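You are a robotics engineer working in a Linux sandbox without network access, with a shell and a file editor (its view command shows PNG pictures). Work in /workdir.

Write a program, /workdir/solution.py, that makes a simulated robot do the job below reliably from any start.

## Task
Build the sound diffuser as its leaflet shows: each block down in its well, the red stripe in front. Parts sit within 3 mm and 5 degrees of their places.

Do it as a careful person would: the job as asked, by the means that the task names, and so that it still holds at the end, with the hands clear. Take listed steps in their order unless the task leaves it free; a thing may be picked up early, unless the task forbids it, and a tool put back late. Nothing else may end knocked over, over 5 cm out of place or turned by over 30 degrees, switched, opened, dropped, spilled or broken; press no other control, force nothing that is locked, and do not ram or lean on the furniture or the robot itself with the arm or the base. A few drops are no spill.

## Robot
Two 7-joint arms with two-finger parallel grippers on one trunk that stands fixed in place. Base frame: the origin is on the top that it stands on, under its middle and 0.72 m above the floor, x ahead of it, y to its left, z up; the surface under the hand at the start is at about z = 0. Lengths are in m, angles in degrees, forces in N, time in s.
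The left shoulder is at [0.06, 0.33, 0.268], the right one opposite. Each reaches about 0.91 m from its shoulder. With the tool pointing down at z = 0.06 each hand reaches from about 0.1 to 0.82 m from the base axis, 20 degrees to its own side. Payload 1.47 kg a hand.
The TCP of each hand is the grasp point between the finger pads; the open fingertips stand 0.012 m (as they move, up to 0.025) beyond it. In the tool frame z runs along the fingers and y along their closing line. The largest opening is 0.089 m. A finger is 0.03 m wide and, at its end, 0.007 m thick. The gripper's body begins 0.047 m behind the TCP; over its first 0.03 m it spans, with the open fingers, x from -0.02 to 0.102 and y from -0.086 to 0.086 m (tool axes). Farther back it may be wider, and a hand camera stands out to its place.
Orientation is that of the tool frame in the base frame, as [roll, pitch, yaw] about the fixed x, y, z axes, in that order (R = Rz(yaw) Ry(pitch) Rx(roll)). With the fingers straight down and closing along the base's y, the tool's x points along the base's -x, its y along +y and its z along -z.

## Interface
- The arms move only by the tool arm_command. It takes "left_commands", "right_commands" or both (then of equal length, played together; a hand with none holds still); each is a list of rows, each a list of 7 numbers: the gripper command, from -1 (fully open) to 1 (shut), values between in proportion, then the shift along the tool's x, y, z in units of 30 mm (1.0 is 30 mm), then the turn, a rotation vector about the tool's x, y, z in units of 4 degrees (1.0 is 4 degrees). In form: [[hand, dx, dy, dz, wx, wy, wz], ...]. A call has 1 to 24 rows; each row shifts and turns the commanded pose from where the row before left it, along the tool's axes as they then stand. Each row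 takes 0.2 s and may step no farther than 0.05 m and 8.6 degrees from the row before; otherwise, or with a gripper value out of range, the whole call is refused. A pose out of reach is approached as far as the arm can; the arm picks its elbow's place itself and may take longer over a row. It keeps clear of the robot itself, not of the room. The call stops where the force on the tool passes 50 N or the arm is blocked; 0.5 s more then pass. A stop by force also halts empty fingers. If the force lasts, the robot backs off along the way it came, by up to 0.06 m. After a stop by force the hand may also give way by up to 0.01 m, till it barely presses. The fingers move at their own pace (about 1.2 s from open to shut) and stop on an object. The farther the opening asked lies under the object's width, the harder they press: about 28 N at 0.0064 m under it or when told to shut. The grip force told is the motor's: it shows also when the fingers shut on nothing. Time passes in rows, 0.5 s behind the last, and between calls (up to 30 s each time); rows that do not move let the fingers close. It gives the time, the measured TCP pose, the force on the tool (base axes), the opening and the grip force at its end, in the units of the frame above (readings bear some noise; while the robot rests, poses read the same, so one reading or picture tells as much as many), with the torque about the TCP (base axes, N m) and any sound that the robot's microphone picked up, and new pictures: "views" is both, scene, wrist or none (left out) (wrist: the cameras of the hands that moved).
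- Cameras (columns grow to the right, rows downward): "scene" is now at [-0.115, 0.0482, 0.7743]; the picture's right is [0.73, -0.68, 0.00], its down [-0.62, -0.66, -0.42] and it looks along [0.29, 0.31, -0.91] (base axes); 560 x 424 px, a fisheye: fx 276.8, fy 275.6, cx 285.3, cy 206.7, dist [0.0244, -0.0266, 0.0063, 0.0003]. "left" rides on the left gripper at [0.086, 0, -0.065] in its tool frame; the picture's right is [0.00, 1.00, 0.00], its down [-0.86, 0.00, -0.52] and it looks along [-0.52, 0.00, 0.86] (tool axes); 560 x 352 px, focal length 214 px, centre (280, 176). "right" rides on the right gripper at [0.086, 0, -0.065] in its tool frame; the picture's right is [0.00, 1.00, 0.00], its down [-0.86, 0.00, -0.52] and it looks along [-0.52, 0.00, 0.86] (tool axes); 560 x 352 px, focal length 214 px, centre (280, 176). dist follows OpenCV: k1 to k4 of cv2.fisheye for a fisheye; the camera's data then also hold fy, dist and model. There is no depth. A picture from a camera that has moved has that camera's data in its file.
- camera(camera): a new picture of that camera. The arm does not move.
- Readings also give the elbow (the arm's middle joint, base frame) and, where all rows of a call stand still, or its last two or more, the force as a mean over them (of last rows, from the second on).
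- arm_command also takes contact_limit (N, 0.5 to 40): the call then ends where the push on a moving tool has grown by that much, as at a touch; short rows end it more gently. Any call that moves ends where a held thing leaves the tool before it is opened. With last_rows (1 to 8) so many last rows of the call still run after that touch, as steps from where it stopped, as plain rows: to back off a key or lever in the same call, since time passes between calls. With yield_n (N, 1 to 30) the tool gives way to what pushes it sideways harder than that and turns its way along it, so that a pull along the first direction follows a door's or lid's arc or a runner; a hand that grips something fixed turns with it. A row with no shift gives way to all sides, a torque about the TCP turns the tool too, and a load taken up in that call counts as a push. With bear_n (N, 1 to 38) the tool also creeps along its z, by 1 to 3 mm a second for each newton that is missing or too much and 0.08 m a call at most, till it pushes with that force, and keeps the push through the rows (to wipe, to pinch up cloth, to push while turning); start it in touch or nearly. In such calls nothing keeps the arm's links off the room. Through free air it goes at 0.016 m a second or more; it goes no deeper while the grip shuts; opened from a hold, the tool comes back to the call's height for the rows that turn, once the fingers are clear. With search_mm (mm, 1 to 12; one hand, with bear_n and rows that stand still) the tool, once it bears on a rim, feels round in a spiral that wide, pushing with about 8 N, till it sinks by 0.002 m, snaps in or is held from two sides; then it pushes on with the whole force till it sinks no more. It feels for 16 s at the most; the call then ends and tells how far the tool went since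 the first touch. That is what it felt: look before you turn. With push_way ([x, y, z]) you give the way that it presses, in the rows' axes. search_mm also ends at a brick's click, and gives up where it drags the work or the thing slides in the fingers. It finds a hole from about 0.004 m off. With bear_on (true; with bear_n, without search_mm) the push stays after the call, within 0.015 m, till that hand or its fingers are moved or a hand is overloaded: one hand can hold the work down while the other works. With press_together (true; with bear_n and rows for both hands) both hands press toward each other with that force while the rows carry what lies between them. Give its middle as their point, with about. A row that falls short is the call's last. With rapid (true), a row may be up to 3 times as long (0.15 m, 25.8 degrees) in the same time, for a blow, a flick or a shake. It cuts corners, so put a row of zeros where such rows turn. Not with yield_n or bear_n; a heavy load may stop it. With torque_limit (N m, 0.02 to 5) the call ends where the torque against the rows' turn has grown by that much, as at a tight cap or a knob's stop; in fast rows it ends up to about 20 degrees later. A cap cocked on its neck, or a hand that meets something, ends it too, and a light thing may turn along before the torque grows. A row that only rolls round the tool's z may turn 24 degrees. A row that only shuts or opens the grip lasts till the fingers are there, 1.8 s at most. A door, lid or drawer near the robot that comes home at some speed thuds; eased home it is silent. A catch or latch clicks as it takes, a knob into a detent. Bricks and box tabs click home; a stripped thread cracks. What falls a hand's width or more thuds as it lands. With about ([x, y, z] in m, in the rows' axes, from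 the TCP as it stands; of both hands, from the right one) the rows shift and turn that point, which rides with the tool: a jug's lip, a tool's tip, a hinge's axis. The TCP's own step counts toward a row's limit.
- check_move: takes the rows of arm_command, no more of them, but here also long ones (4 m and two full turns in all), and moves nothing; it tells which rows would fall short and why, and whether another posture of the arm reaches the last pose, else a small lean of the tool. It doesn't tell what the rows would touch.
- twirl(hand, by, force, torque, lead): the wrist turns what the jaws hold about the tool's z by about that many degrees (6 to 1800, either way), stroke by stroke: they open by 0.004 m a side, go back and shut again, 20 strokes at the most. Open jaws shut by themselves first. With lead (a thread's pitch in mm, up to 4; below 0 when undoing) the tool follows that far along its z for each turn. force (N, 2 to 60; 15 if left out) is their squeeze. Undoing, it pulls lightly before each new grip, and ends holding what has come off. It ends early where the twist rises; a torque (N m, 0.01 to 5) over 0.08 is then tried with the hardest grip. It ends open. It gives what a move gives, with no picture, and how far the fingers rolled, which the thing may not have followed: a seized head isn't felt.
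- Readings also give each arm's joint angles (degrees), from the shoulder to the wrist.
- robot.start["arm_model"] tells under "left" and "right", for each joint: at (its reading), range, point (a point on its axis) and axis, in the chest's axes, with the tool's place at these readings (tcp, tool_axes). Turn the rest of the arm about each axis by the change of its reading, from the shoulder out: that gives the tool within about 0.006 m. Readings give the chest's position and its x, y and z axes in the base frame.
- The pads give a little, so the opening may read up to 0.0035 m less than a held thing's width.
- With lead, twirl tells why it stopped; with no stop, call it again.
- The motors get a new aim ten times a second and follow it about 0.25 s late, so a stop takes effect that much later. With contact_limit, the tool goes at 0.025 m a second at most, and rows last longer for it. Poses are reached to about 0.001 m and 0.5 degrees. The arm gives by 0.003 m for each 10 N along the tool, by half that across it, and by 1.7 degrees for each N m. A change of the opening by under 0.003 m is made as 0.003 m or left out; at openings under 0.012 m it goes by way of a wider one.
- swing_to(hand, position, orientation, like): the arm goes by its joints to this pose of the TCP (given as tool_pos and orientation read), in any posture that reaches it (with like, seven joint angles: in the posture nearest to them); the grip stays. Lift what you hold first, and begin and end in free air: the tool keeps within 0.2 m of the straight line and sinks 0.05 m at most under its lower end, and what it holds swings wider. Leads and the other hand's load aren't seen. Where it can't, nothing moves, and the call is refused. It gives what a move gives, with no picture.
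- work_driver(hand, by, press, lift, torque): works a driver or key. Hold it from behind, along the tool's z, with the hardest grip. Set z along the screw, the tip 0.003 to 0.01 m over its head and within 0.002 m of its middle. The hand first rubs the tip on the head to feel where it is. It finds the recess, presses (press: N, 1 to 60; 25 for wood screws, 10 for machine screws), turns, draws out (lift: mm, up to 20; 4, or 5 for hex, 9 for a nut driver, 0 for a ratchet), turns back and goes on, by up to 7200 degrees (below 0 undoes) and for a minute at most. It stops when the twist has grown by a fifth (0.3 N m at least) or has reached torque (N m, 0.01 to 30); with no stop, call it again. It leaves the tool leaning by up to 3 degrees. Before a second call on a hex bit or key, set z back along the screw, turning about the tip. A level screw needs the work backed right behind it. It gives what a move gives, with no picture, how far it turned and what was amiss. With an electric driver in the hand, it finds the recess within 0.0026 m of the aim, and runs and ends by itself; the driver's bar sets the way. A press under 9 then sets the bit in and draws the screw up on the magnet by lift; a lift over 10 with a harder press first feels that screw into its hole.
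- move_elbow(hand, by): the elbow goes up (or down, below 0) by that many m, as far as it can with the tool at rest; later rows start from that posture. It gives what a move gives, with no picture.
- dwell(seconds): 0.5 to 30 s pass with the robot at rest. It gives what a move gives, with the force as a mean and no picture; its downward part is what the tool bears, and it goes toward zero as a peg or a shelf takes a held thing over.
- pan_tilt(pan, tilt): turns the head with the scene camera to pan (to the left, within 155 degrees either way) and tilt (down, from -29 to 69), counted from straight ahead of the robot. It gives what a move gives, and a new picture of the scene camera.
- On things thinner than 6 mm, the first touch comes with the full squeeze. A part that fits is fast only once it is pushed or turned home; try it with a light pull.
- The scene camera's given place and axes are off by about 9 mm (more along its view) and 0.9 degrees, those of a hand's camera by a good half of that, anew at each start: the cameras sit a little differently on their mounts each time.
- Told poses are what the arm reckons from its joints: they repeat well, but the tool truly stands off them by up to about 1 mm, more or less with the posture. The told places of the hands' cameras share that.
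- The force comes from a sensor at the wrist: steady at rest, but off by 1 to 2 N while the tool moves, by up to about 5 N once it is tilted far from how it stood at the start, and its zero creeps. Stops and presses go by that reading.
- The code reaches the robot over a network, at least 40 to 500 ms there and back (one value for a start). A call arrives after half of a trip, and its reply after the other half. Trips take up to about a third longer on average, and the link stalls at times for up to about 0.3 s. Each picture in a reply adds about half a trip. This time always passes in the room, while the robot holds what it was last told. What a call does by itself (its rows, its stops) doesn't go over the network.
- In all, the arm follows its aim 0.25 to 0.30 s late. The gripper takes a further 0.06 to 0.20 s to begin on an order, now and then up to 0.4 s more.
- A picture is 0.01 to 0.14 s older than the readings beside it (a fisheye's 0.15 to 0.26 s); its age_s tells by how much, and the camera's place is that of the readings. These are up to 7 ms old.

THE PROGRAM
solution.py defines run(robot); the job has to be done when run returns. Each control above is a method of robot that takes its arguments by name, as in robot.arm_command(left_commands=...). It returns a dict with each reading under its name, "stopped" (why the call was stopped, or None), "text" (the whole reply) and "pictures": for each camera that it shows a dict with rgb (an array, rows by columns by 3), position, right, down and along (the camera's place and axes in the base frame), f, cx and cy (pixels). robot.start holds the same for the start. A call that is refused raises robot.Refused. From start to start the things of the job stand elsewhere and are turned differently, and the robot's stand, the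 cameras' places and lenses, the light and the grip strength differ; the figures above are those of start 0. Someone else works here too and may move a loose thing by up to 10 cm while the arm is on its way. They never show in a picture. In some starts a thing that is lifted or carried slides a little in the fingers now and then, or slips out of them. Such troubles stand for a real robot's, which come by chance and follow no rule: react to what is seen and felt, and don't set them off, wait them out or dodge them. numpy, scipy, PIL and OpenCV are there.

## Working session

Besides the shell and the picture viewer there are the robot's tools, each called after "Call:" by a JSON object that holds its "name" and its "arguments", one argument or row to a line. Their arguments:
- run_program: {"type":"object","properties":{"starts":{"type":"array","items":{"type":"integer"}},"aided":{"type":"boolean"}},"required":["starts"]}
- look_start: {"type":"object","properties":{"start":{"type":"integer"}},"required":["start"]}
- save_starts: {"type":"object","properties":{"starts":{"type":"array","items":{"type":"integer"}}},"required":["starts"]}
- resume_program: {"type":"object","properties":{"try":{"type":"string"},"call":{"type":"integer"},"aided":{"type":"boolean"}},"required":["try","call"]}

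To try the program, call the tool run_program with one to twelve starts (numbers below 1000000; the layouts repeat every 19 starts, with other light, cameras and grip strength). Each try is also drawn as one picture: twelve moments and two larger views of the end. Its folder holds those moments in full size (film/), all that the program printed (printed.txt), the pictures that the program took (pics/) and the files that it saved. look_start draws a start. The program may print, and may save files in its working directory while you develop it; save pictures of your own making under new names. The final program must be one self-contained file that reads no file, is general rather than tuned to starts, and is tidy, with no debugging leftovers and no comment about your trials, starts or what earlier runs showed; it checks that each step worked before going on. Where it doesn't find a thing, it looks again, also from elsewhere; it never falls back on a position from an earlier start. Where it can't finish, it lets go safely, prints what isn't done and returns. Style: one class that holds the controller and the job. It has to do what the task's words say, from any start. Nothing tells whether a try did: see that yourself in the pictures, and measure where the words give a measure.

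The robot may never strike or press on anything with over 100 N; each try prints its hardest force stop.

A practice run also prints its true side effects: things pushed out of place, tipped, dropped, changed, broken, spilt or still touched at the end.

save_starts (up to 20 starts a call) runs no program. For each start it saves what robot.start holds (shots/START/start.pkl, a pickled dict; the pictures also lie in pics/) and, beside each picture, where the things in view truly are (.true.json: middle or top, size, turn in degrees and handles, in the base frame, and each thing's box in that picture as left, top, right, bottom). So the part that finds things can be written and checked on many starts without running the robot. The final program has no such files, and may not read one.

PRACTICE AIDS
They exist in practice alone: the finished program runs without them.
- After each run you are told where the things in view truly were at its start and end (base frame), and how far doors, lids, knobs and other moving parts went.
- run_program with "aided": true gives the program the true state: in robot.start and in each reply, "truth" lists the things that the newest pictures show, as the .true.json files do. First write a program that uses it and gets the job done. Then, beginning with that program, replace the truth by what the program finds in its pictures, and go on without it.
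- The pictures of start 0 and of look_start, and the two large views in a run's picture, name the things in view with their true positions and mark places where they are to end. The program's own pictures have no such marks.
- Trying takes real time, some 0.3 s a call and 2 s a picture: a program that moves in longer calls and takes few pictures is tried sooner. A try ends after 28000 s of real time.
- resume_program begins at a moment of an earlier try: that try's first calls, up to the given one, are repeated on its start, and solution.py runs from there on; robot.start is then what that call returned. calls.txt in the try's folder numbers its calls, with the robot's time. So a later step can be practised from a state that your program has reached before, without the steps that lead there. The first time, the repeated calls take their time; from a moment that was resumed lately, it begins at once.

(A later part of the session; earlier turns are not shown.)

```bash
cd /workdir; ls; cat src/p1_head.py src/p2_init.py src/p3_see.py
```

```text
__pycache__
app.py
base_dev.py
calls.py
colstat.py
devlib.py
devview.py
drop.py
e1.py
e2.py
e3.py
e4.py
e5.py
e6.py
e7.py
e8.py
ed.py
ends.py
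exp1.py
exp2.py
final.py
fit0.py
fit1.py
kin_dev.py
lab.py
lab2.py
lab3.py
main.py
mk.sh
mkexp.py
mkfinal.sh
mkstage.sh
o1.txt
o2.txt
offl.py
pics
replay.py
runs
shots
solution.py
src
start0
summ.py
t1.py
t10.py
t11.py
t12.py
t13.py
t14.py
t15.py
t16.py
t17.py
t18.py
t19.py
t2.py
t20.py
t21.py
t22.py
t23.py
t24.py
t25.py
t26.py
t27.py
t28.py
t29.py
t3.py
t30.py
t31.py
t32.py
t33.py
t34.py
t35.py
t36.py
t37.py
t4.py
t40.py
t5.py
t6.py
t7.py
t8.py
t9.py
tail_collect.py
tail_dev.py
tail_rec.py
tail_stage.py
tidy1.py
tmp
tmp.png
tools_mont.py
unused.py
zoom.py
"""Build the sound diffuser: read the leaflet's plan, then seat the blocks, lowest colour first.

One arm does the job with its hand camera. Board, leaflet and blocks are kept as boxes that are
fitted to the edges in the pictures, and every move is checked against those boxes.
Poses are 4 x 4 matrices in the base frame; lengths are in m and angles in radians.
"""
import contextlib
import functools
import itertools
from types import SimpleNamespace as Record

import cv2
import numpy as np
from numpy.linalg import inv, norm
from scipy import ndimage
from scipy.spatial.transform import Rotation

# Pixel classes. The block colours stand in the order of the leaflet's steps.
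UNKNOWN, TABLE, DARK, RED, WHITE, YELLOW, BROWN, TEAL = range(8)
BOARD = "dark or red"
NAMES = {WHITE: "white", YELLOW: "yellow", BROWN: "brown", TEAL: "teal"}
HEIGHTS = {WHITE: 0.030, YELLOW: 0.052, BROWN: 0.074, TEAL: 0.096}
WIDTH = 0.040
BEVEL = 0.0005                  # how far a block's outline lies inside its sharp box

# The board's frame: origin on the table under its middle, x to the right, y away from the stripe.
BOARD_HALF, RIM, FLOOR = 0.1, 0.038, 0.026
PITCH, WELL_HALF, WALL_TOP = 0.044, 0.0205, 0.037
STRIPE_HALF, STRIPE_Y = 0.07, (-0.099, -0.091)
WELLS = list(itertools.product(range(4), repeat=2))         # (column, row), row 0 at the stripe

# The leaflet's frame: origin under the middle of its lower edge, x to the right, y to its back.
SHEET_WIDTH, SHEET_HEIGHT, SHEET_FOOT, SHEET_LEAN = 0.42, 0.297, 0.005, np.radians(30)
PLAN_MIDDLE, PLAN_HALF = np.array([0.1255, 0.057]), 0.046    # the view from above, on the sheet

HANDS = ("left", "right")
BOARD_SCORE = 0.28              # the least match that counts as a sighting of the board
FULL_OPENING = 0.089
SURVEY_HEIGHT = 0.31            # the fingertips pass over the leaflets at this height
MAX_STRETCH = 0.638             # from the shoulder to the wrist
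MAX_ROLL = np.radians(160)      # beyond this the arm swings its elbow out to spare the last joint
MAX_TWIST, TIGHT_TWIST = np.radians([20, 7])        # of the upper arm: anywhere, and near the leaflet
LEG = 6                         # poses of a journey between two checks of that twist
SLIM_GAP, LEAST_GAP, AMPLE_GAP, TIGHT_GAP = 0.0005, 0.0028, 0.012, 0.03
WIDE, NARROW = 0.024, 0.010     # how much wider than a block the fingers are opened
GRIP_DEPTHS = {WHITE: (0.0145, 0.011), YELLOW: (0.028, 0.018, 0.014), BROWN: (0.028, 0.018, 0.014),
               TEAL: (0.028, 0.018, 0.014)}
SIDE_DEPTHS, LEAST_DEPTH = (0.018, 0.011), 0.008
TILTS = np.radians([0] + [side * tilt for tilt in (7, 14, 22, 30, 40, 50, 60, 75, 90) for side in (-1, 1)])
MAX_LEAN, INSERTION_LEAN = np.radians([62, 20])
RIGHTING_TILT = np.radians(-50)  # a hold by which any lying block can be stood up
TOUCH, PUSH = 5.0, 7.0          # N: what counts as a touch, and the push that seats a block
DRAG_LENGTHS = (0.025, 0.05, 0.08, 0.12, 0.16)
SEATED_WITHIN = 0.0025
MAX_SLIDE = 0.027               # how far a block can slide in the fingers and still be held
OVERRUN = 0.075                 # how far the hand goes on beyond a block that has slipped out
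MAX_STEPS, MAX_TROUBLES = 160, 12
LEVEL = 0.012                   # the layers of the grid in which blocks are sought
POINTS_PER_EDGE = 8             # points on one edge err together
SQUARE = np.array([[-1, -1], [1, -1], [1, 1], [-1, 1]])
UP = np.array([0.0, 0.0, 1.0])
DOWNWARD = np.diag([1.0, -1.0, -1.0, 1.0])
CUBE_TURNS = [np.block([[turn.round(), np.zeros((3, 1))], [0, 0, 0, 1]])
              for turn in Rotation.create_group("O").as_matrix()]
SPREAD_TURNS = Rotation.random(24, 1).as_rotvec()
TABLE_TOP = Record(pose=np.column_stack([np.eye(4, 3), [0, 0, -1, 1]]), half=np.array([2.0, 2.0, 1.0]))

# How far a fit may shift and turn a thing, along and about x, y and z.
ON_TABLE = np.array([0.02, 0.02, 1e-6, 1e-6, 1e-6, 0.5])
UP_AND_DOWN = np.array([0.0003, 0.0003, 0.01, 0.003, 0.003, 0.003])
ANY_WAY = np.array([0.02, 0.02, 0.02, 0.5, 0.5, 0.5])
SEEN_BEFORE = np.array([0.002, 0.002, 0.001, 0.03, 0.03, 0.03])
IN_HAND = np.array([0.001, 0.001, 0.003, 0.005, 0.02, 0.005])
ON_MOUNT = np.array([0.005, 0.005, 0.008, 0.012, 0.012, 0.012])


class Trouble(Exception):
    """A step did not work out; the scene has to be looked at anew."""


def make_pose(position=(0, 0, 0), rotvec=(0, 0, 0)):
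    pose = np.eye(4)
    pose[:3, :3] = Rotation.from_rotvec(np.array(rotvec, float)).as_matrix()
    pose[:3, 3] = position
    return pose


def shifted(pose, shift):
    return make_pose(shift) @ pose


def apply(pose, points):
    return np.asarray(points) @ pose[:3, :3].T + pose[:3, 3]


def unit(vectors):
    return vectors / np.maximum(norm(vectors, axis=-1, keepdims=True), 1e-12)


def yaw_of(pose):
    return np.arctan2(pose[1, 0], pose[0, 0])


def lean_of(tool):
    """The angle between the fingers and straight down."""
    return np.arccos(np.clip(-tool[2, 2], -1, 1))


def rotvec_of(pose):
    return Rotation.from_matrix(pose[:3, :3]).as_rotvec()


def difference(first, second):
    """Distance and angle between two poses."""
    step = inv(first) @ second
    return norm(step[:3, 3]), norm(rotvec_of(step))


def make_box(pose, half):
    return Record(pose=pose, half=np.array(half, float))


def make_block(colour, pose, top=0):
    """A block with its well, if it is seated, and counts of its hitches in the hand, set-downs and drags.

    top is 1 if its z axis points to the end that stood uppermost, -1 if to the other one, else 0.
    """
    half = np.array([WIDTH, WIDTH, HEIGHTS[colour]]) / 2
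    return Record(pose=pose, half=half, colour=colour, top=top, well=None, hitches=0, moves=0, drags=0)


def height_span(box):
    reach = np.abs(box.pose[2, :3]) @ box.half
    return box.pose[2, 3] - reach, box.pose[2, 3] + reach


def is_on_table(block):
    """Whether the block rests on the table with one of its faces."""
    return abs(height_span(block)[0]) < 0.001 and np.abs(block.pose[2, :3]).max() > 0.9999


def is_standing(block):
    return is_on_table(block) and abs(block.pose[2, 2]) > 0.9


def stack(boxes):
    return np.array([box.pose for box in boxes]), np.array([box.half for box in boxes])


def box_gaps(poses, halves, boxes):
    """Gap from each given box to each of boxes along the best separating axis; below 0 they overlap."""
    others, other_halves = stack(boxes)
    turn = np.einsum("nji,mjk->nmik", poses[:, :3, :3], others[:, :3, :3])
    offset = np.einsum("nji,nmj->nmi", poses[:, :3, :3], others[None, :, :3, 3] - poses[:, None, :3, 3])
    own, theirs = np.broadcast_to(np.eye(3), turn.shape), turn.swapaxes(2, 3)
    crossed = np.cross(own[:, :, :, None], theirs[:, :, None]).reshape(*turn.shape[:2], 9, 3)
    axes = unit(np.concatenate([own, theirs, crossed + 1e-9 * UP], axis=2))
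    gaps = (np.abs(axes @ offset[..., None]) - np.abs(axes) @ halves[:, None, :, None]
            - np.abs(axes @ turn) @ other_halves[None, :, :, None])
    return gaps[..., 0].max(axis=2)


def point_gaps(points, boxes):
    """Distance from each point to each box."""
    poses, halves = stack(boxes)
    local = np.einsum("mji,nmj->nmi", poses[:, :3, :3], points[:, None] - poses[None, :, :3, 3])
    return norm(np.maximum(np.abs(local) - halves, 0), axis=2)


def first_hit(origin, rays, boxes, grow=0.0):
    """Where each ray first enters one of the boxes, in units of its own length; inf if nowhere."""
    if not boxes:
        return np.full(len(rays), np.inf)
    poses, halves = stack(boxes)
    start = np.einsum("mji,mj->mi", poses[:, :3, :3], origin - poses[:, :3, 3])[:, None]
    slope = 1 / (rays @ poses[:, :3, :3] + 1e-12)
    middle, spread = -start * slope, (halves[:, None] + grow) * np.abs(slope)
    enter, leave = (middle - spread).max(axis=2), (middle + spread).min(axis=2)
    return np.where((enter < leave) & (enter > 0), enter, np.inf).min(axis=0)


def fingertip_reach(opening):
    """How far the fingertips stand beyond the TCP: the fingers swing on 55 mm links."""
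    return np.sqrt(0.055 ** 2 - (opening / 2 - 0.009) ** 2) - 0.030


def hold_pose(block, turn, depth, tilt, aside=0.0):
    """The tool's pose in a block's frame when the fingertips reach that deep over one of its faces.

    The turn's z axis points to that face and its y axis along the closing line. The tool is tilted about
    that line, and it is shifted toward one edge of the face by aside, from -1 to 1.
    """
    half = block.half @ np.abs(turn[:3, :3])
    return (turn @ make_pose([aside * (half[0] - 0.012), 0, half[2] - depth], [0, tilt, 0]) @ DOWNWARD
            @ make_pose([0, 0, -fingertip_reach(2 * half[1])]))


def upright_turns(block):
    """The turns that leave a block upright, on its own foot if it is known which end that is."""
    return [turn for turn in CUBE_TURNS if turn[2, 2] and turn[2, 2] * block.top >= 0]


def opening_for(held, play=0.0):
    """The opening of the fingers, with this play, for a block whose pose is in the tool frame."""
    return min(2 * held.half[np.argmax(np.abs(held.pose[1, :3]))] + play, FULL_OPENING - 0.001)


def grip_for(opening):
    return 1 - 2 * opening / FULL_OPENING


@functools.cache
def hand_shape(opening):
    """The gripper as boxes in the tool frame: fingers, knuckles, body, wrist and, last, the camera."""
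    tip, pad = fingertip_reach(opening), opening / 2
    spans = []
    for side in (-1, 1):
        for thickness, front, back in ((0.010, 0.0, 0.012), (0.017, 0.012, 0.034), (0.036, 0.034, 0.07)):
            spans.append([(-0.016, 0.016), sorted((side * pad, side * (pad + thickness))), (tip - back, tip - front)])
    knuckles = max(pad + 0.04, 0.055)
    spans += [[(-0.02, 0.02), (-knuckles, knuckles), (-0.08, -0.045)],
              [(-0.04, 0.04), (-0.06, 0.06), (-0.15, -0.075)],
              [(-0.05, 0.05), (-0.05, 0.05), (-0.3, -0.15)],
              [(0.03, 0.105), (-0.028, 0.028), (-0.15, -0.046)]]
    return [make_box(make_pose(span.mean(axis=1)), np.ptp(span, axis=1) / 2) for span in np.array(spans)]


def on_sheet(points):
    """Points on the leaflet's sheet (right, up) in the leaflet's frame."""
    right, up = np.moveaxis(np.asarray(points, float), -1, 0)
    return np.stack([right, up * np.sin(SHEET_LEAN), SHEET_FOOT + up * np.cos(SHEET_LEAN)], axis=-1)


def well_middle(well):
    return (np.array(well) - 1.5) * PITCH


def edge_samples(start, end, inward, count):
    """Rows of (point, direction, way to the inner side) along an edge, leaving out its ends."""
    start, end = np.array(start, float), np.array(end, float)
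    points = start + np.linspace(0.12, 0.88, count)[:, None] * (end - start)
    return np.hstack([points, np.tile([*unit(end - start), *inward], (count, 1))])


def block_outline(half, eye, count=8, inner=False):
    """The outline of a block as seen from eye, in the block's frame; with inner, all edges in sight."""
    edges = []
    for along, first, second in ((0, 1, 2), (1, 0, 2), (2, 0, 1)):
        for signs in SQUARE:
            if np.sum(signs * eye[[first, second]] > half[[first, second]]) in (1, 1 + inner):
                middle, reach = np.zeros(3), np.eye(3)[along] * half
                middle[[first, second]] = signs * (half[[first, second]] - BEVEL)
                edges.append(edge_samples(middle - reach, middle + reach, unit(-middle), count))
    return np.vstack(edges) if edges else np.zeros((0, 9))


def board_outline(eye):
    """The board's outer edge and the edges of its shaded well walls as seen from eye, dark side in."""
    outer, walls = [], [np.zeros((0, 9))]
    for first, second in zip(SQUARE, np.roll(SQUARE, -1, axis=0)):
        outward = np.append((first + second) / 2, 0)
        facing = eye @ outward - BOARD_HALF
        if not -0.005 < facing < 0.02:
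            outer.append(edge_samples([*first * BOARD_HALF, RIM], [*second * BOARD_HALF, RIM],
                                      -UP if facing > 0 else -outward, 24))
        for well in WELLS:
            middle = well_middle(well)
            slant = (WELL_HALF + (middle - eye[:2]) @ outward[:2]) / (eye[2] - RIM)
            if slant > 0.2:
                ends = middle + first * WELL_HALF, middle + second * WELL_HALF
                walls.append(edge_samples([*ends[0], WALL_TOP], [*ends[1], WALL_TOP], -UP, 4))
                foot = edge_samples([*ends[0], FLOOR], [*ends[1], FLOOR], UP, 4)
                at_rim = foot[:, :2] + (eye[:2] - foot[:, :2]) * (RIM - FLOOR) / (eye[2] - FLOOR)
                walls.append(foot[np.abs(at_rim - middle).max(axis=1) < WELL_HALF - 0.001])
    return np.vstack(outer), np.vstack(walls)


def polygon_outline(corners, count):
    """The edges of a flat polygon, inner side in."""
    middle = np.mean(corners, axis=0)
    return np.vstack([edge_samples(start, end, unit(middle - (start + end) / 2), count)
                      for start, end in zip(corners, np.roll(corners, -1, axis=0))])


def sample(image, pixels, interpolation=cv2.INTER_LINEAR):
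    """The image's values at a two-dimensional array of (column, row) positions; 0 outside."""
    return cv2.remap(image, pixels.astype(np.float32), None, interpolation)


def chroma(rgb):
    """Logarithmic red-to-green ratio, green-to-blue ratio and brightness."""
    red, green, blue = np.moveaxis(np.log(rgb + 4), -1, 0)
    return np.stack([red - green, green - blue, green], axis=-1)


def colour_classes(tint, table):
    """Classes of chroma values against that of the table. The brighter that is, the less white can outshine it."""
    warm, sunny, light = np.moveaxis(tint - np.float32(table), -1, 0)
    shine = np.maximum(light, 0) / (0.07 + 0.3 * (np.log(255) - table[2]))
    return np.select(
        [warm < -0.15,
         (sunny > 0.25) & (sunny > 1.2 * warm),
         (warm > 0.4) & (sunny < 0.35 * warm),
         (warm > 0.17) & (light < 0.15) & (sunny > 0.25 * warm),
         (shine > 1) | ((warm + sunny + 0.07 * shine > 0.09) & (light > -1.0)),
         light < -0.45],
        [TEAL, YELLOW, RED, BROWN, WHITE, DARK], TABLE).astype(np.uint8)


def robust_step(rows, errors, scale, offset, freedom):
    """One Gauss-Newton step for pixel errors, with outliers damped and the total offset held near 0."""
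    step = np.zeros(len(freedom))
    for _ in range(3):
        weights = 1 / (1 + ((errors - rows @ step) / scale) ** 2) / scale ** 2 / POINTS_PER_EDGE
< truncated lines 407-424 >
...t
        self.arms = robot.start["arm_model"]
        self.chest = np.array(robot.start["chest position"])
        self.hand = None
        self.grip = -1.0
        self.mount = np.eye(4)          # the hand camera's true pose in its told one
        self.board = None
        self.leaflet = None
        self.plan = None                # well -> colour
        self.blocks = []                # all known blocks but the one in the hand
        self.held = None                # the block in the hand; its pose is in the tool frame
        self.set_out = None             # the tool's pose when the last rows began
        self.feet = {}                  # colour -> where the foot of the last lost block was
        self.spots = None               # places on the table where a block may be set down
        self.surveyed = False           # whether nothing has cast doubt on the last survey
        self.stations = 0               # how many further places have been looked from
        self.keep_away = []             # points that the held block is to be set down away from
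        self.misses = []                # tool poses at which a grasp failed
        self.jams = []                  # wells that a block did not go into
        self.dead_ends = []             # a colour for each time that no block of it could be taken
        self.troubles = 0               # since the last block was seated
        self.notes = []  # DEV
        self.debug2 = []  # DEV

    # ------------------------------------------------------------------ pictures

    def tool_pose(self, hand=None):
        hand = hand or self.hand
        turn = Rotation.from_euler("xyz", self.reading[hand + "_orientation"], degrees=True)
        return make_pose(self.reading[hand + "_tool_pos"], turn.as_rotvec())

    def new_view(self, hand=None):
        """The hand camera's picture in the last reading, with its pixels classed."""
        hand = hand or self.hand
        picture = self.reading["pictures"][hand]
        axes = Rotation.from_matrix(np.column_stack([picture["right"], picture["down"], picture["along"]]))
        rgb = np.asarray(picture["rgb"], np.float32)
        view = Record(told=make_pose(picture["position"], axes.as_rotvec()), f=picture["f"],
                      centre=np.array([picture["cx"], picture["cy"]]) - 0.5, tool=self.tool_pose(hand),
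                      opening=self.reading[hand + "_opening"], rgb=rgb)
        self.class_pixels(view)
        return view

    def camera(self, view):
        return view.told @ self.mount

    def project(self, view, points):
        local = apply(inv(self.camera(view)), points)
        return view.centre + view.f * local[..., :2] / np.maximum(local[..., 2:], 1e-3)

    def rays(self, view, pixels):
        flat = (pixels - view.centre) / view.f
        return np.concatenate([flat, np.ones_like(flat[..., :1])], axis=-1) @ self.camera(view)[:3, :3].T

    def covered(self, view, boxes, grow):
        """The mask of the pixels in which these boxes appear."""
        height, width = view.rgb.shape[:2]
        pixels = np.moveaxis(np.mgrid[1.5:height:4, 1.5:width:4][::-1], 0, -1)
        hits = first_hit(self.camera(view)[:3, 3], self.rays(view, pixels).reshape(-1, 3), boxes, grow)
        mask = np.isfinite(hits).reshape(pixels.shape[:2]).astype(np.uint8)
        return cv2.resize(mask, (width, height), interpolation=cv2.INTER_NEAREST) > 0

    def class_pixels(self, view):
        """Class the pixels by their colour against the grey table; hand and leaflet are left unknown."""
        own = [make_box(view.tool @ part.pose, part.half) for part in hand_shape(view.opening)[:-1]]
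        carried = [] if self.held is None else [make_box(view.tool @ self.held.pose, self.held.half)]
        hand = self.covered(view, own + carried, 0.006)
        leaflet = self.covered(view, self.leaflet_boxes(), 0.006)
        tint = chroma(cv2.GaussianBlur(view.rgb, (0, 0), 0.8))
        ground = ~hand & ~leaflet & (tint[..., 2] > np.log(45))
        if self.board is not None:
            around = make_box(self.board, [0.4, 0.3, 0.001])
            ground &= self.covered(view, [around], 0.0) & ~self.covered(view, [self.board_box()], 0.005)
        values = tint[ground][::5] if ground.sum() > 2000 else tint[~hand][::5]
        grey = np.zeros(2)
        for radius in (0.2, 0.12, 0.08, 0.05, 0.04, 0.04):
            distance = norm(values[:, :2] - grey, axis=1)
            near = values[distance <= max(radius, np.percentile(distance, 5))]
            grey = np.median(near[:, :2], axis=0)
        view.all_classes = colour_classes(tint, [*grey, np.percentile(near[:, 2], 60)])
        black = cv2.dilate((view.all_classes == DARK).astype(np.uint8), np.ones((9, 9))) > 0
        hand &= black | self.covered(view, own[-3:] + carried, 0.006)
        view.classes = np.where(hand | leaflet, UNKNOWN, view.all_classes).astype(np.uint8)
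        view.clear = (~hand).astype(np.uint8)
        coloured = cv2.morphologyEx((view.all_classes >= WHITE).astype(np.uint8), cv2.MORPH_OPEN, np.ones((4, 4)))
        view.bare = view.clear & (1 - cv2.dilate(coloured, np.ones((5, 5))))
        sharp = cv2.GaussianBlur(view.rgb, (0, 0), 0.5)
        view.maps = {DARK: -np.sqrt(sharp.mean(axis=2) / 64), RED: (sharp[..., 0] - sharp[..., 1]) / 128}
        view.maps.update({colour: (view.all_classes == colour).astype(np.float32) for colour in NAMES})
        view.maps[BOARD] = np.isin(view.all_classes, (DARK, RED)).astype(np.float32)
        view.contrast = np.dstack([view.maps[DARK], (sharp[..., :2] - sharp[..., 1:]) / 64])
        view.light = (sharp / 128) ** 1.6           # on this scale blur leaves an edge where it is

    def board_box(self):
        return make_box(shifted(self.board, UP * RIM / 2), [BOARD_HALF, BOARD_HALF, RIM / 2])

    def leaflet_boxes(self, grow=0.0):
        """The leaflet's sheet, with some thickness behind it, once it has been found."""
        if self.leaflet is None:
            return []
        sheet = make_pose(on_sheet([0, SHEET_HEIGHT / 2]), [-SHEET_LEAN, 0, 0]) @ make_pose([0, 0.003, 0])
        return [make_box(self.leaflet @ sheet, np.array([SHEET_WIDTH / 2, 0.003, SHEET_HEIGHT / 2]) + grow)]

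    def in_sight(self, view, points, boxes, grow=0.0015):
        """Which points lie in the picture with none of these boxes before them."""
        eye = self.camera(view)[:3, 3]
        pixels = self.project(view, points)
        inside = np.all((pixels > 4) & (pixels < np.array(view.rgb.shape[1::-1]) - 5), axis=1)
        return inside & (first_hit(eye, points - eye, boxes, grow) > 1)

    # ------------------------------------------------------------------ fitting shapes to edges

    def find_edges(self, view, pose, edges, kind, reach, hiders, usable):
        """Look across a thing's expected edges for the step into the class kind.

        Returns, for the edge points in sight: their place, the pixels gained per metre of their
        shift, the pixel error, and whether a step was found there.
        """
        points = apply(pose, edges[:, :3])
        pixels = self.project(view, points)
        keep = self.in_sight(view, points, hiders)
        if keep.any():
            keep &= sample(usable, pixels[None], cv2.INTER_NEAREST)[0] > 0
        if not keep.any():
            return Record(points=np.zeros((0, 3)), gain=np.zeros((0, 3)), error=np.zeros(0), found=np.zeros(0, bool))
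        points, pixels, edges = points[keep], pixels[keep], edges[keep]
        slopes = np.stack([self.project(view, points + 1e-4 * axis) - pixels for axis in np.eye(3)], axis=2) / 1e-4
        along = np.einsum("nij,nj->ni", slopes, edges[:, 3:6] @ pose[:3, :3].T)
        inward = np.einsum("nij,nj->ni", slopes, edges[:, 6:] @ pose[:3, :3].T)
        across = unit(along[:, ::-1] * [1, -1])
        across *= np.where(np.sum(across * inward, axis=1) < 0, -1, 1)[:, None]
        offsets = np.arange(-reach - 3, reach + 3.1, 0.5)
        lines = pixels[:, None] + offsets[None, :, None] * across[:, None]

        def profile(image):
            return sum(sample(image, lines + side * unit(along)[:, None]) for side in (-1, 0, 1)) / 3

        def slope(image):
            return ndimage.gaussian_filter1d(profile(image), 1.2, axis=1, order=1, mode="nearest")

        def peaks(score):
            return np.clip(np.argmax(score, axis=1), 1, len(offsets) - 2)

        if kind in (DARK, RED):
            score = slope(view.maps[kind])
            good = score > (0.03 if kind == RED else 0.008)
        elif kind is None:
            score = norm(slope(view.contrast), axis=2)
            good = (score > 0.012) & (score == ndimage.maximum_filter1d(score, 5, axis=1))
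        else:
            step = ndimage.correlate1d(profile(view.maps[kind]), np.sign(np.arange(-6, 7)) / 6, axis=1, mode="nearest")
            step = ndimage.maximum_filter1d(step, 5, axis=1)
            score = np.clip(step, 0, 0.6) * (norm(slope(view.contrast), axis=2) + 0.003)
            good = step > 0.45
        index = np.arange(len(points))
        best = peaks(score * np.exp(-0.5 * (offsets / reach) ** 2) * (np.abs(offsets) <= reach))
        found = ndimage.maximum_filter1d(good, 3, axis=1)[index, best]
        if kind not in (DARK, RED):
            score = norm(slope(view.light), axis=2)
            best = peaks(score * (np.abs(offsets - offsets[best, None]) <= 1.5))
        before, peak, after = (score[index, best + side] for side in (-1, 0, 1))
        fraction = np.clip((after - before) / np.maximum(2 * (2 * peak - before - after), 1e-9), -1, 1)
        return Record(points=points, gain=np.einsum("ni,nij->nj", across, slopes),
                      error=offsets[best] + 0.5 * fraction, found=found)

    @staticmethod
    def agreement(matches, tolerance=1.3):
        """The share of the edge points that lie on an edge of the picture, and their number."""
        hits = np.concatenate([match.found & (np.abs(match.error) < tolerance) for match in matches])
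        return hits.sum() / max(len(hits), 1), len(hits)

    @staticmethod
    def pose_rows(match, origin):
        """How the found edge points' pixels follow a shift and a turn about origin."""
        return np.hstack([match.gain, np.cross(match.points - origin, match.gain)])[match.found]

    def fit(self, pose, measure, freedom, reaches, axes=np.eye(3)):
        """Move a pose until the edges that measure(pose, reach) expects lie on those in the pictures."""
        basis, offset = np.kron(np.eye(2), axes), np.zeros(6)
        for reach in reaches:
            matches = measure(pose, reach)
            rows = np.vstack([self.pose_rows(match, pose[:3, 3]) for match in matches]) @ basis
            errors = np.concatenate([match.error[match.found] for match in matches])
            step = robust_step(rows, errors, max(0.6, reach / 4), offset, freedom)
            pose, offset = nudged(pose, basis @ step), offset + step
        return pose

    def hiders(self, view, but=None):
        """The known things that may hide others in a view."""
        boxes = [block for block in self.blocks if block is not but] + self.leaflet_boxes()
        if self.held is not None and self.held is not but:
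            boxes.append(make_box(view.tool @ self.held.pose, self.held.half + 0.004))
        return boxes

    def board_edges(self, view, pose, reach):
        """Matches for the board's stripe, outer edge and well walls; in a wide search, stripe and silhouette."""
        eye = apply(inv(pose), self.camera(view)[:3, 3])
        corners = np.column_stack([SQUARE[:, 0] * STRIPE_HALF, np.repeat(STRIPE_Y, 2), np.full(4, RIM)])
        stripe = polygon_outline(corners, 12)
        parts = [(stripe[np.abs(stripe[:, 3]) > 0.5], RED)]
        if reach > 5:
            middle, half = UP * 0.023, np.array([BOARD_HALF, BOARD_HALF, RIM - 0.023])
            parts.append((block_outline(half, eye - middle, 24) + np.pad(middle, (0, 6)), BOARD))
        else:
            parts += [(edges, DARK) for edges in board_outline(eye)]
        return [self.find_edges(view, pose, edges, kind, reach, self.hiders(view), view.bare) for edges, kind in parts]

    def block_edges(self, view, block, pose, reach):
        """Matches for a block's outline; of the held one, whose faces may gleam, for all edges in any colour."""
        held = block is self.held
        edges = block_outline(block.half, apply(inv(pose), self.camera(view)[:3, 3]), inner=held)
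        board = make_box(shifted(self.board_box().pose, -0.002 * UP), self.board_box().half)
        kind, usable = (None, view.all_classes) if held else (block.colour, view.classes)
        return self.find_edges(view, pose, edges, kind, reach, self.hiders(view, block) + [board], usable)

    def fit_block(self, block, pose, views, freedom, reaches, axes=np.eye(3)):
        """The block's fitted pose, the share of its outline that agrees, and the points in sight."""
        def measure(pose, reach):
            return [self.block_edges(view, block, pose, reach) for view in views]

        pose = self.fit(pose, measure, freedom, reaches, axes)
        return (pose, *self.agreement(measure(pose, 3)))

    def seated_edges(self, view, reach):
        return [self.block_edges(view, block, block.pose, reach) for block in self.blocks if block.well is not None]

    def move_board(self, pose):
        self.board = pose
        for block in self.blocks:
            if block.well is not None:
                block.pose = self.seat(block.well)

    def fit_board(self, guess, views, reaches):
        """Move the board, with the blocks in it, from this guess to where the views show it."""
        def measure(pose, reach):
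            self.move_board(pose)
            return [match for view in views
                    for match in self.board_edges(view, pose, reach) + self.seated_edges(view, reach)]

        self.move_board(self.fit(guess, measure, ON_TABLE, reaches))

    def calibrate(self, views):
        """Fit the camera's place on its mount together with the board's pose."""
        offset, freedom = np.zeros(12), np.concatenate([ON_TABLE, ON_MOUNT])
        for reach in (16, 12, 8, 6, 5, 4, 3, 3, 2, 2):
            rows, errors = [], []
            for view in views:
                camera = self.camera(view)
                for match in self.board_edges(view, self.board, reach):
                    of_camera = -self.pose_rows(match, camera[:3, 3]) @ np.kron(np.eye(2), camera[:3, :3])
                    rows.append(np.hstack([self.pose_rows(match, self.board[:3, 3]), of_camera]))
                    errors.append(match.error[match.found])
            offset[6:] = [*self.mount[:3, 3], *rotvec_of(self.mount)]
            step = robust_step(np.vstack(rows), np.concatenate(errors), max(0.6, reach / 4), offset, freedom)
            self.board = nudged(self.board, step[:6])
            self.mount = self.mount @ make_pose(step[6:9], step[9:])
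```

```bash
cd /workdir; cat src/p4_find.py
```

```text
    # ------------------------------------------------------------------ finding the things

    def spot_board(self, views):
        """The best match for the board's dark square and red stripe in these views: its score and pose."""
        cell = 0.005
        grid = np.moveaxis(np.mgrid[0.0:0.95:cell, -0.9:0.9:cell, RIM:RIM + cell / 2:cell][..., 0], 0, -1)
        classes = np.array([sample(view.classes, self.project(view, grid), cv2.INTER_NEAREST) for view in views])
        seen = np.maximum(np.sum(classes != UNKNOWN, axis=0), 1).astype(np.float32)
        dark = (np.sum(classes == DARK, axis=0) - np.sum(classes == TABLE, axis=0)) / seen
        red = np.sum(classes == RED, axis=0) / seen
        offsets, guesses = np.moveaxis(np.mgrid[-34:35, -34:35, 0:1][..., 0], 0, -1) * cell, []
        for yaw in np.radians(np.arange(0, 360, 6)):
            x, y, _ = np.moveaxis(apply(make_pose(rotvec=-yaw * UP), offsets), -1, 0)
            edge = np.maximum(np.abs(x), np.abs(y)) - BOARD_HALF
            stripe = (np.abs(x) < STRIPE_HALF) & (np.abs(y - np.mean(STRIPE_Y)) < 0.005)
            rim, surround = (edge > -0.015) & (edge < 0) & ~stripe, (edge > 0.005) & (edge < 0.02)
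            frame = cv2.filter2D(dark, -1, rim / rim.sum() - surround / surround.sum())
            score = np.maximum(frame, 0) * np.sqrt(np.abs(cv2.filter2D(red, -1, stripe / stripe.sum())))
            guesses.append((score.max(), make_pose(grid.reshape(-1, 3)[score.argmax()] - RIM * UP, yaw * UP)))
        return max(guesses, key=lambda guess: guess[0])

    def board_shows(self, views):
        """Whether the board's outline, its stripe and the blocks in it lie in these views where they should."""
        stripe, outer, walls = zip(*(self.board_edges(view, self.board, 4) for view in views))
        seated = [match for view in views for match in self.seated_edges(view, 4)]
        outer_share, outer_count = self.agreement([*stripe, *outer, *seated], 1.5)
        wall_share, wall_count = self.agreement(walls, 1.5)
        self.debug = (outer_share, outer_count, wall_share, wall_count)  # DEV
        if wall_count < outer_count / 2:
            return outer_count > 15 and outer_share > 0.55
        return outer_count > 15 and wall_share > 0.7 and outer_share > (0.4 if wall_share > 0.9 else 0.55)

    def leaflet_guesses(self, view):
        """Leaflet poses that would put the plan's frame on a dark quadrilateral of this view."""
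        light = cv2.GaussianBlur(view.rgb.max(axis=2), (0, 0), 0.7)
        share = light / (cv2.dilate(light, np.ones((15, 15))) + 1)
        eye, frame = self.camera(view)[:3, 3], on_sheet(PLAN_MIDDLE + PLAN_HALF * SQUARE)
        model = (frame - frame.mean(axis=0))[:, :2] @ [1, 1j]
        for limit in (0.5, 0.65):
            contours, _ = cv2.findContours((share < limit).astype(np.uint8), cv2.RETR_LIST, cv2.CHAIN_APPROX_SIMPLE)
            for contour in contours:
                hull = cv2.convexHull(contour, clockwise=True)
                corners = cv2.approxPolyDP(hull, 0.04 * cv2.arcLength(hull, True), True)[:, 0]
                if len(corners) != 4 or cv2.contourArea(hull) < 400:
                    continue
                for first in range(4):
                    rays = self.rays(view, np.roll(corners, first, axis=0))
                    points = eye + rays * ((frame[:, 2] - eye[2]) / np.minimum(rays[:, 2], -1e-3))[:, None]
                    seen = (points - points.mean(axis=0))[:, :2] @ [1, 1j]
                    yaw = np.angle(seen @ model.conj())
                    if np.abs(seen - model * np.exp(1j * yaw)).max() < 0.012:
                        yield make_pose(points.mean(axis=0), yaw * UP) @ make_pose(-frame.mean(axis=0))

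    def plan_edges(self, view, leaflet, reach):
        outline = polygon_outline(on_sheet(PLAN_MIDDLE + PLAN_HALF * SQUARE), 12)
        return self.find_edges(view, leaflet, outline, DARK, reach, [], view.clear)

    def fit_leaflet(self, guess, views, reaches):
        def measure(pose, reach):
            return [self.plan_edges(view, pose, reach) for view in views]

        return self.fit(guess, measure, ON_TABLE, reaches)

    def read_plan(self, view, leaflet):
        """The colour for each well as this view shows it on the leaflet; None if it is not plain."""
        def pixels(patches):
            on_plan = PLAN_MIDDLE + np.array(patches) * PLAN_HALF / BOARD_HALF
            return self.project(view, apply(leaflet, on_sheet(on_plan)))

        def tints(patches):
            return chroma(sample(view.rgb, pixels(patches)).mean(axis=1))

        share, count = self.agreement([self.plan_edges(view, leaflet, 3)])
        cells = pixels([well_middle(well) + 0.007 * SQUARE for well in WELLS])
        if share < 0.75 or count < 36 or not sample(view.clear, cells, cv2.INTER_NEAREST).all():
            return None
        turns = [make_pose(rotvec=quarter * np.pi / 2 * UP)[:2, :2] for quarter in range(4)]
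        stripe = np.column_stack([np.linspace(-0.8, 0.8, 15) * STRIPE_HALF, np.full(15, np.mean(STRIPE_Y))])
        redness = tints([stripe @ turn.T for turn in turns]) @ [1, -0.5, 0]
        front = turns[np.argmax(redness)]
        warm, sunny, light = tints([(well_middle(well) + 0.007 * SQUARE) @ front.T for well in WELLS]).T
        plan, margins = {}, [np.diff(np.sort(redness))[-1]]
        for colour, measure in ((TEAL, -warm), (BROWN, -light), (YELLOW, sunny)):
            ranked = [index for index in np.argsort(-measure) if WELLS[index] not in plan]
            plan.update({WELLS[index]: colour for index in ranked[:4]})
            margins.append(measure[ranked[3]] - measure[ranked[4]])
        self.debug = (share, np.argmax(redness), np.round(margins, 2))  # DEV
        return {well: plan.get(well, WHITE) for well in WELLS} if min(margins) > 0.1 else None

    def spot_leaflet(self, views):
        """Find the leaflet by its plan and read that, or note that it has moved; returns whether it was found."""
        for view in views:
            for guess in self.leaflet_guesses(view):
                pose = self.fit_leaflet(guess, [view], (5, 4, 3, 2))
                plan = self.read_plan(view, pose)
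                if plan:
                    if self.leaflet is None or difference(self.leaflet, pose)[0] > 0.008:
                        self.note(f"LEAFLET {pose[:2, 3].round(3)}")  # DEV
                        self.leaflet, self.plan = pose, self.plan or plan
                    return True
        return False

    def block_guesses(self, grid, classes, colour):
        """Poses, best first, at which a standing or lying block would fill what the views show in its colour."""
        votes = np.sum(classes == colour, axis=0)
        against = np.sum((classes != UNKNOWN) & (classes < WHITE), axis=0)
        filled = (np.maximum(votes - against, 0) / np.maximum(votes + against, 2.5)).astype(np.float32)
        cell = grid[0, 1, 0, 0] - grid[0, 0, 0, 0]
        offsets = np.moveaxis(np.mgrid[-15:16, -15:16, 0:1][..., 0], 0, -1) * cell
        on_board = point_gaps(grid[3].reshape(-1, 3), [self.board_box()]).reshape(grid.shape[1:3]) < 0.02
        guesses = []
        for tip, yaws in ((0, range(0, 90, 30)), (np.pi / 2, range(0, 180, 20))):
            for yaw in np.radians(yaws):
                block = make_block(colour, make_pose(rotvec=yaw * UP) @ make_pose(rotvec=[0, tip, 0]))
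                gaps = point_gaps(offsets.reshape(-1, 3), [block]).reshape(offsets.shape[:2])
                inside, ring = gaps < 1e-6, (gaps > 0.006) & (gaps < 0.016)
                height = 2 * height_span(block)[1]
                levels = int(height / LEVEL + 0.3)
                for base in range(len(grid) - levels - 1):
                    column = filled[base:base + levels].mean(axis=0) - 0.5 * filled[base + levels + 1]
                    score = cv2.filter2D(column, -1, inside / inside.sum() - ring / ring.sum())
                    score = score * on_board - 0.15 if base else score
                    for peak in zip(*np.nonzero((score > 0.2) & (score == cv2.dilate(score, np.ones((5, 5)))))):
                        middle = [*grid[0][peak][:2], base * LEVEL + height / 2]
                        guesses.append((score[peak], shifted(block.pose, middle)))
        return [pose for _, pose in sorted(guesses, key=lambda guess: -guess[0])]

    def best_block(self, colour, guesses, views):
        """The block, fitted from these guesses, whose outline agrees best; flat on the table is preferred."""
        standing = [guess for guess in guesses if guess[2, 2] > 0.9][:3]
        lying = [guess for guess in guesses if guess[2, 2] < 0.9][:4]
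        flat = [guess for guess in standing + lying if is_on_table(make_block(colour, guess))]
        leaning = [make_pose(guesses[0][:3, 3] + 0.006 * UP, turn) for turn in SPREAD_TURNS]
        best, most = None, 0.0
        for index, guess in enumerate(flat + standing[:2] + lying[:3] + leaning):
            free = index >= len(flat)
            if (best and best.share > 0.82) or (index > len(flat) + 5 and most < 0.4):
                break
            block = make_block(colour, guess)
            block.pose, share, count = self.fit_block(block, guess, views, ANY_WAY if free else ON_TABLE,
                                                      (12, 9) * free + (7, 5, 4, 3, 2))
            gap = box_gaps(*stack([block]), [TABLE_TOP] + self.blocks).min()
            block.share, most = share - (0.17 if free else 0.05 * (guess[2, 2] < 0.9)), max(most, share)
            if gap > -0.006 and count > 30 and block.share > (best.share if best else 0.45):
                best = block
        return best

    def spot_blocks(self, views):
        """Add the blocks that these views show to those that are known, up to four of a colour."""
        across = np.arange(-0.5, 0.5, 0.005)
        levels, x, y = np.meshgrid(np.arange(LEVEL / 2, 0.19, LEVEL), across, across, indexing="ij")
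        grid = np.stack([x, y, levels], axis=-1) + self.board[:3, 3]
        lines = grid.reshape(-1, len(across), 3)
        classes = np.array([sample(view.classes, self.project(view, lines), cv2.INTER_NEAREST).reshape(x.shape)
                            for view in views])
        found = []
        for colour in reversed(NAMES):
            guesses = self.block_guesses(grid, classes, colour) if self.count(colour) < 4 else []
            for _ in range(10):
                if self.blocks:
                    guesses = [guess for guess in guesses if point_gaps(guess[None, :3, 3], self.blocks).min() > 0.008]
                if not guesses or self.count(colour) == 4:
                    break
                near = [norm(guess[:2, 3] - guesses[0][:2, 3]) < 0.025 for guess in guesses]
                group = list(itertools.compress(guesses, near))
                guesses = list(itertools.compress(guesses, np.logical_not(near)))
                block = self.best_block(colour, group, views)
                self.debug2.append((colour, group[0][:3,3].round(3), block and round(block.share,2)))  # DEV
                if block:
                    self.blocks.append(block)
                    found.append((block, group))
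        for block, group in found:          # once more, now that it is known what hides what
            self.forget(block)
            again = self.best_block(block.colour, [block.pose] + group, views)
            if again and again.share > 0.55:
                again.top = self.top_of(again)
                self.blocks.append(again)

    def top_of(self, block):
        """Which end of a block stood uppermost. The ends look alike, but a block topples away from its foot."""
        axis = block.pose[:3, 2]
        if abs(axis[2]) > 0.7:
            return np.sign(axis[2])
        return np.sign(axis[:2] @ (block.pose[:2, 3] - self.feet.get(block.colour, block.pose[:2, 3])))

    def lose(self, block, pose):
        """Forget a block that has left this pose, but for where its foot was or pointed."""
        self.feet[block.colour] = apply(pose, [0, 0, -0.2 * block.top])[:2]
        self.forget(block)

    def forget(self, block):
        self.blocks = [other for other in self.blocks if other is not block]

    def count(self, colour):
        return sum(block.colour == colour for block in self.blocks + [self.held] if block)

    def classes_in(self, box, views):
        """The classes that the views show at those points inside a box which nothing known hides."""
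        points = apply(box.pose, np.mgrid[-1:2, -1:2, -1:2].reshape(3, -1).T * (box.half - 0.006))
        classes = []
        for view in views:
            seen = self.in_sight(view, points, self.hiders(view, box) + [self.board_box()], 0.003)
            classes.append(sample(view.classes, self.project(view, points)[None], cv2.INTER_NEAREST)[0][seen])
        classes = np.concatenate(classes)
        return classes[classes != UNKNOWN]

    def looks_gone(self, block, views):
        """Whether enough of a block's place is in sight and too little of that has its colour; wells are shady."""
        classes = self.classes_in(block, views)
        return len(classes) >= 8 and np.mean(classes == block.colour) < (0.35 if block.well is None else 0.1)
```

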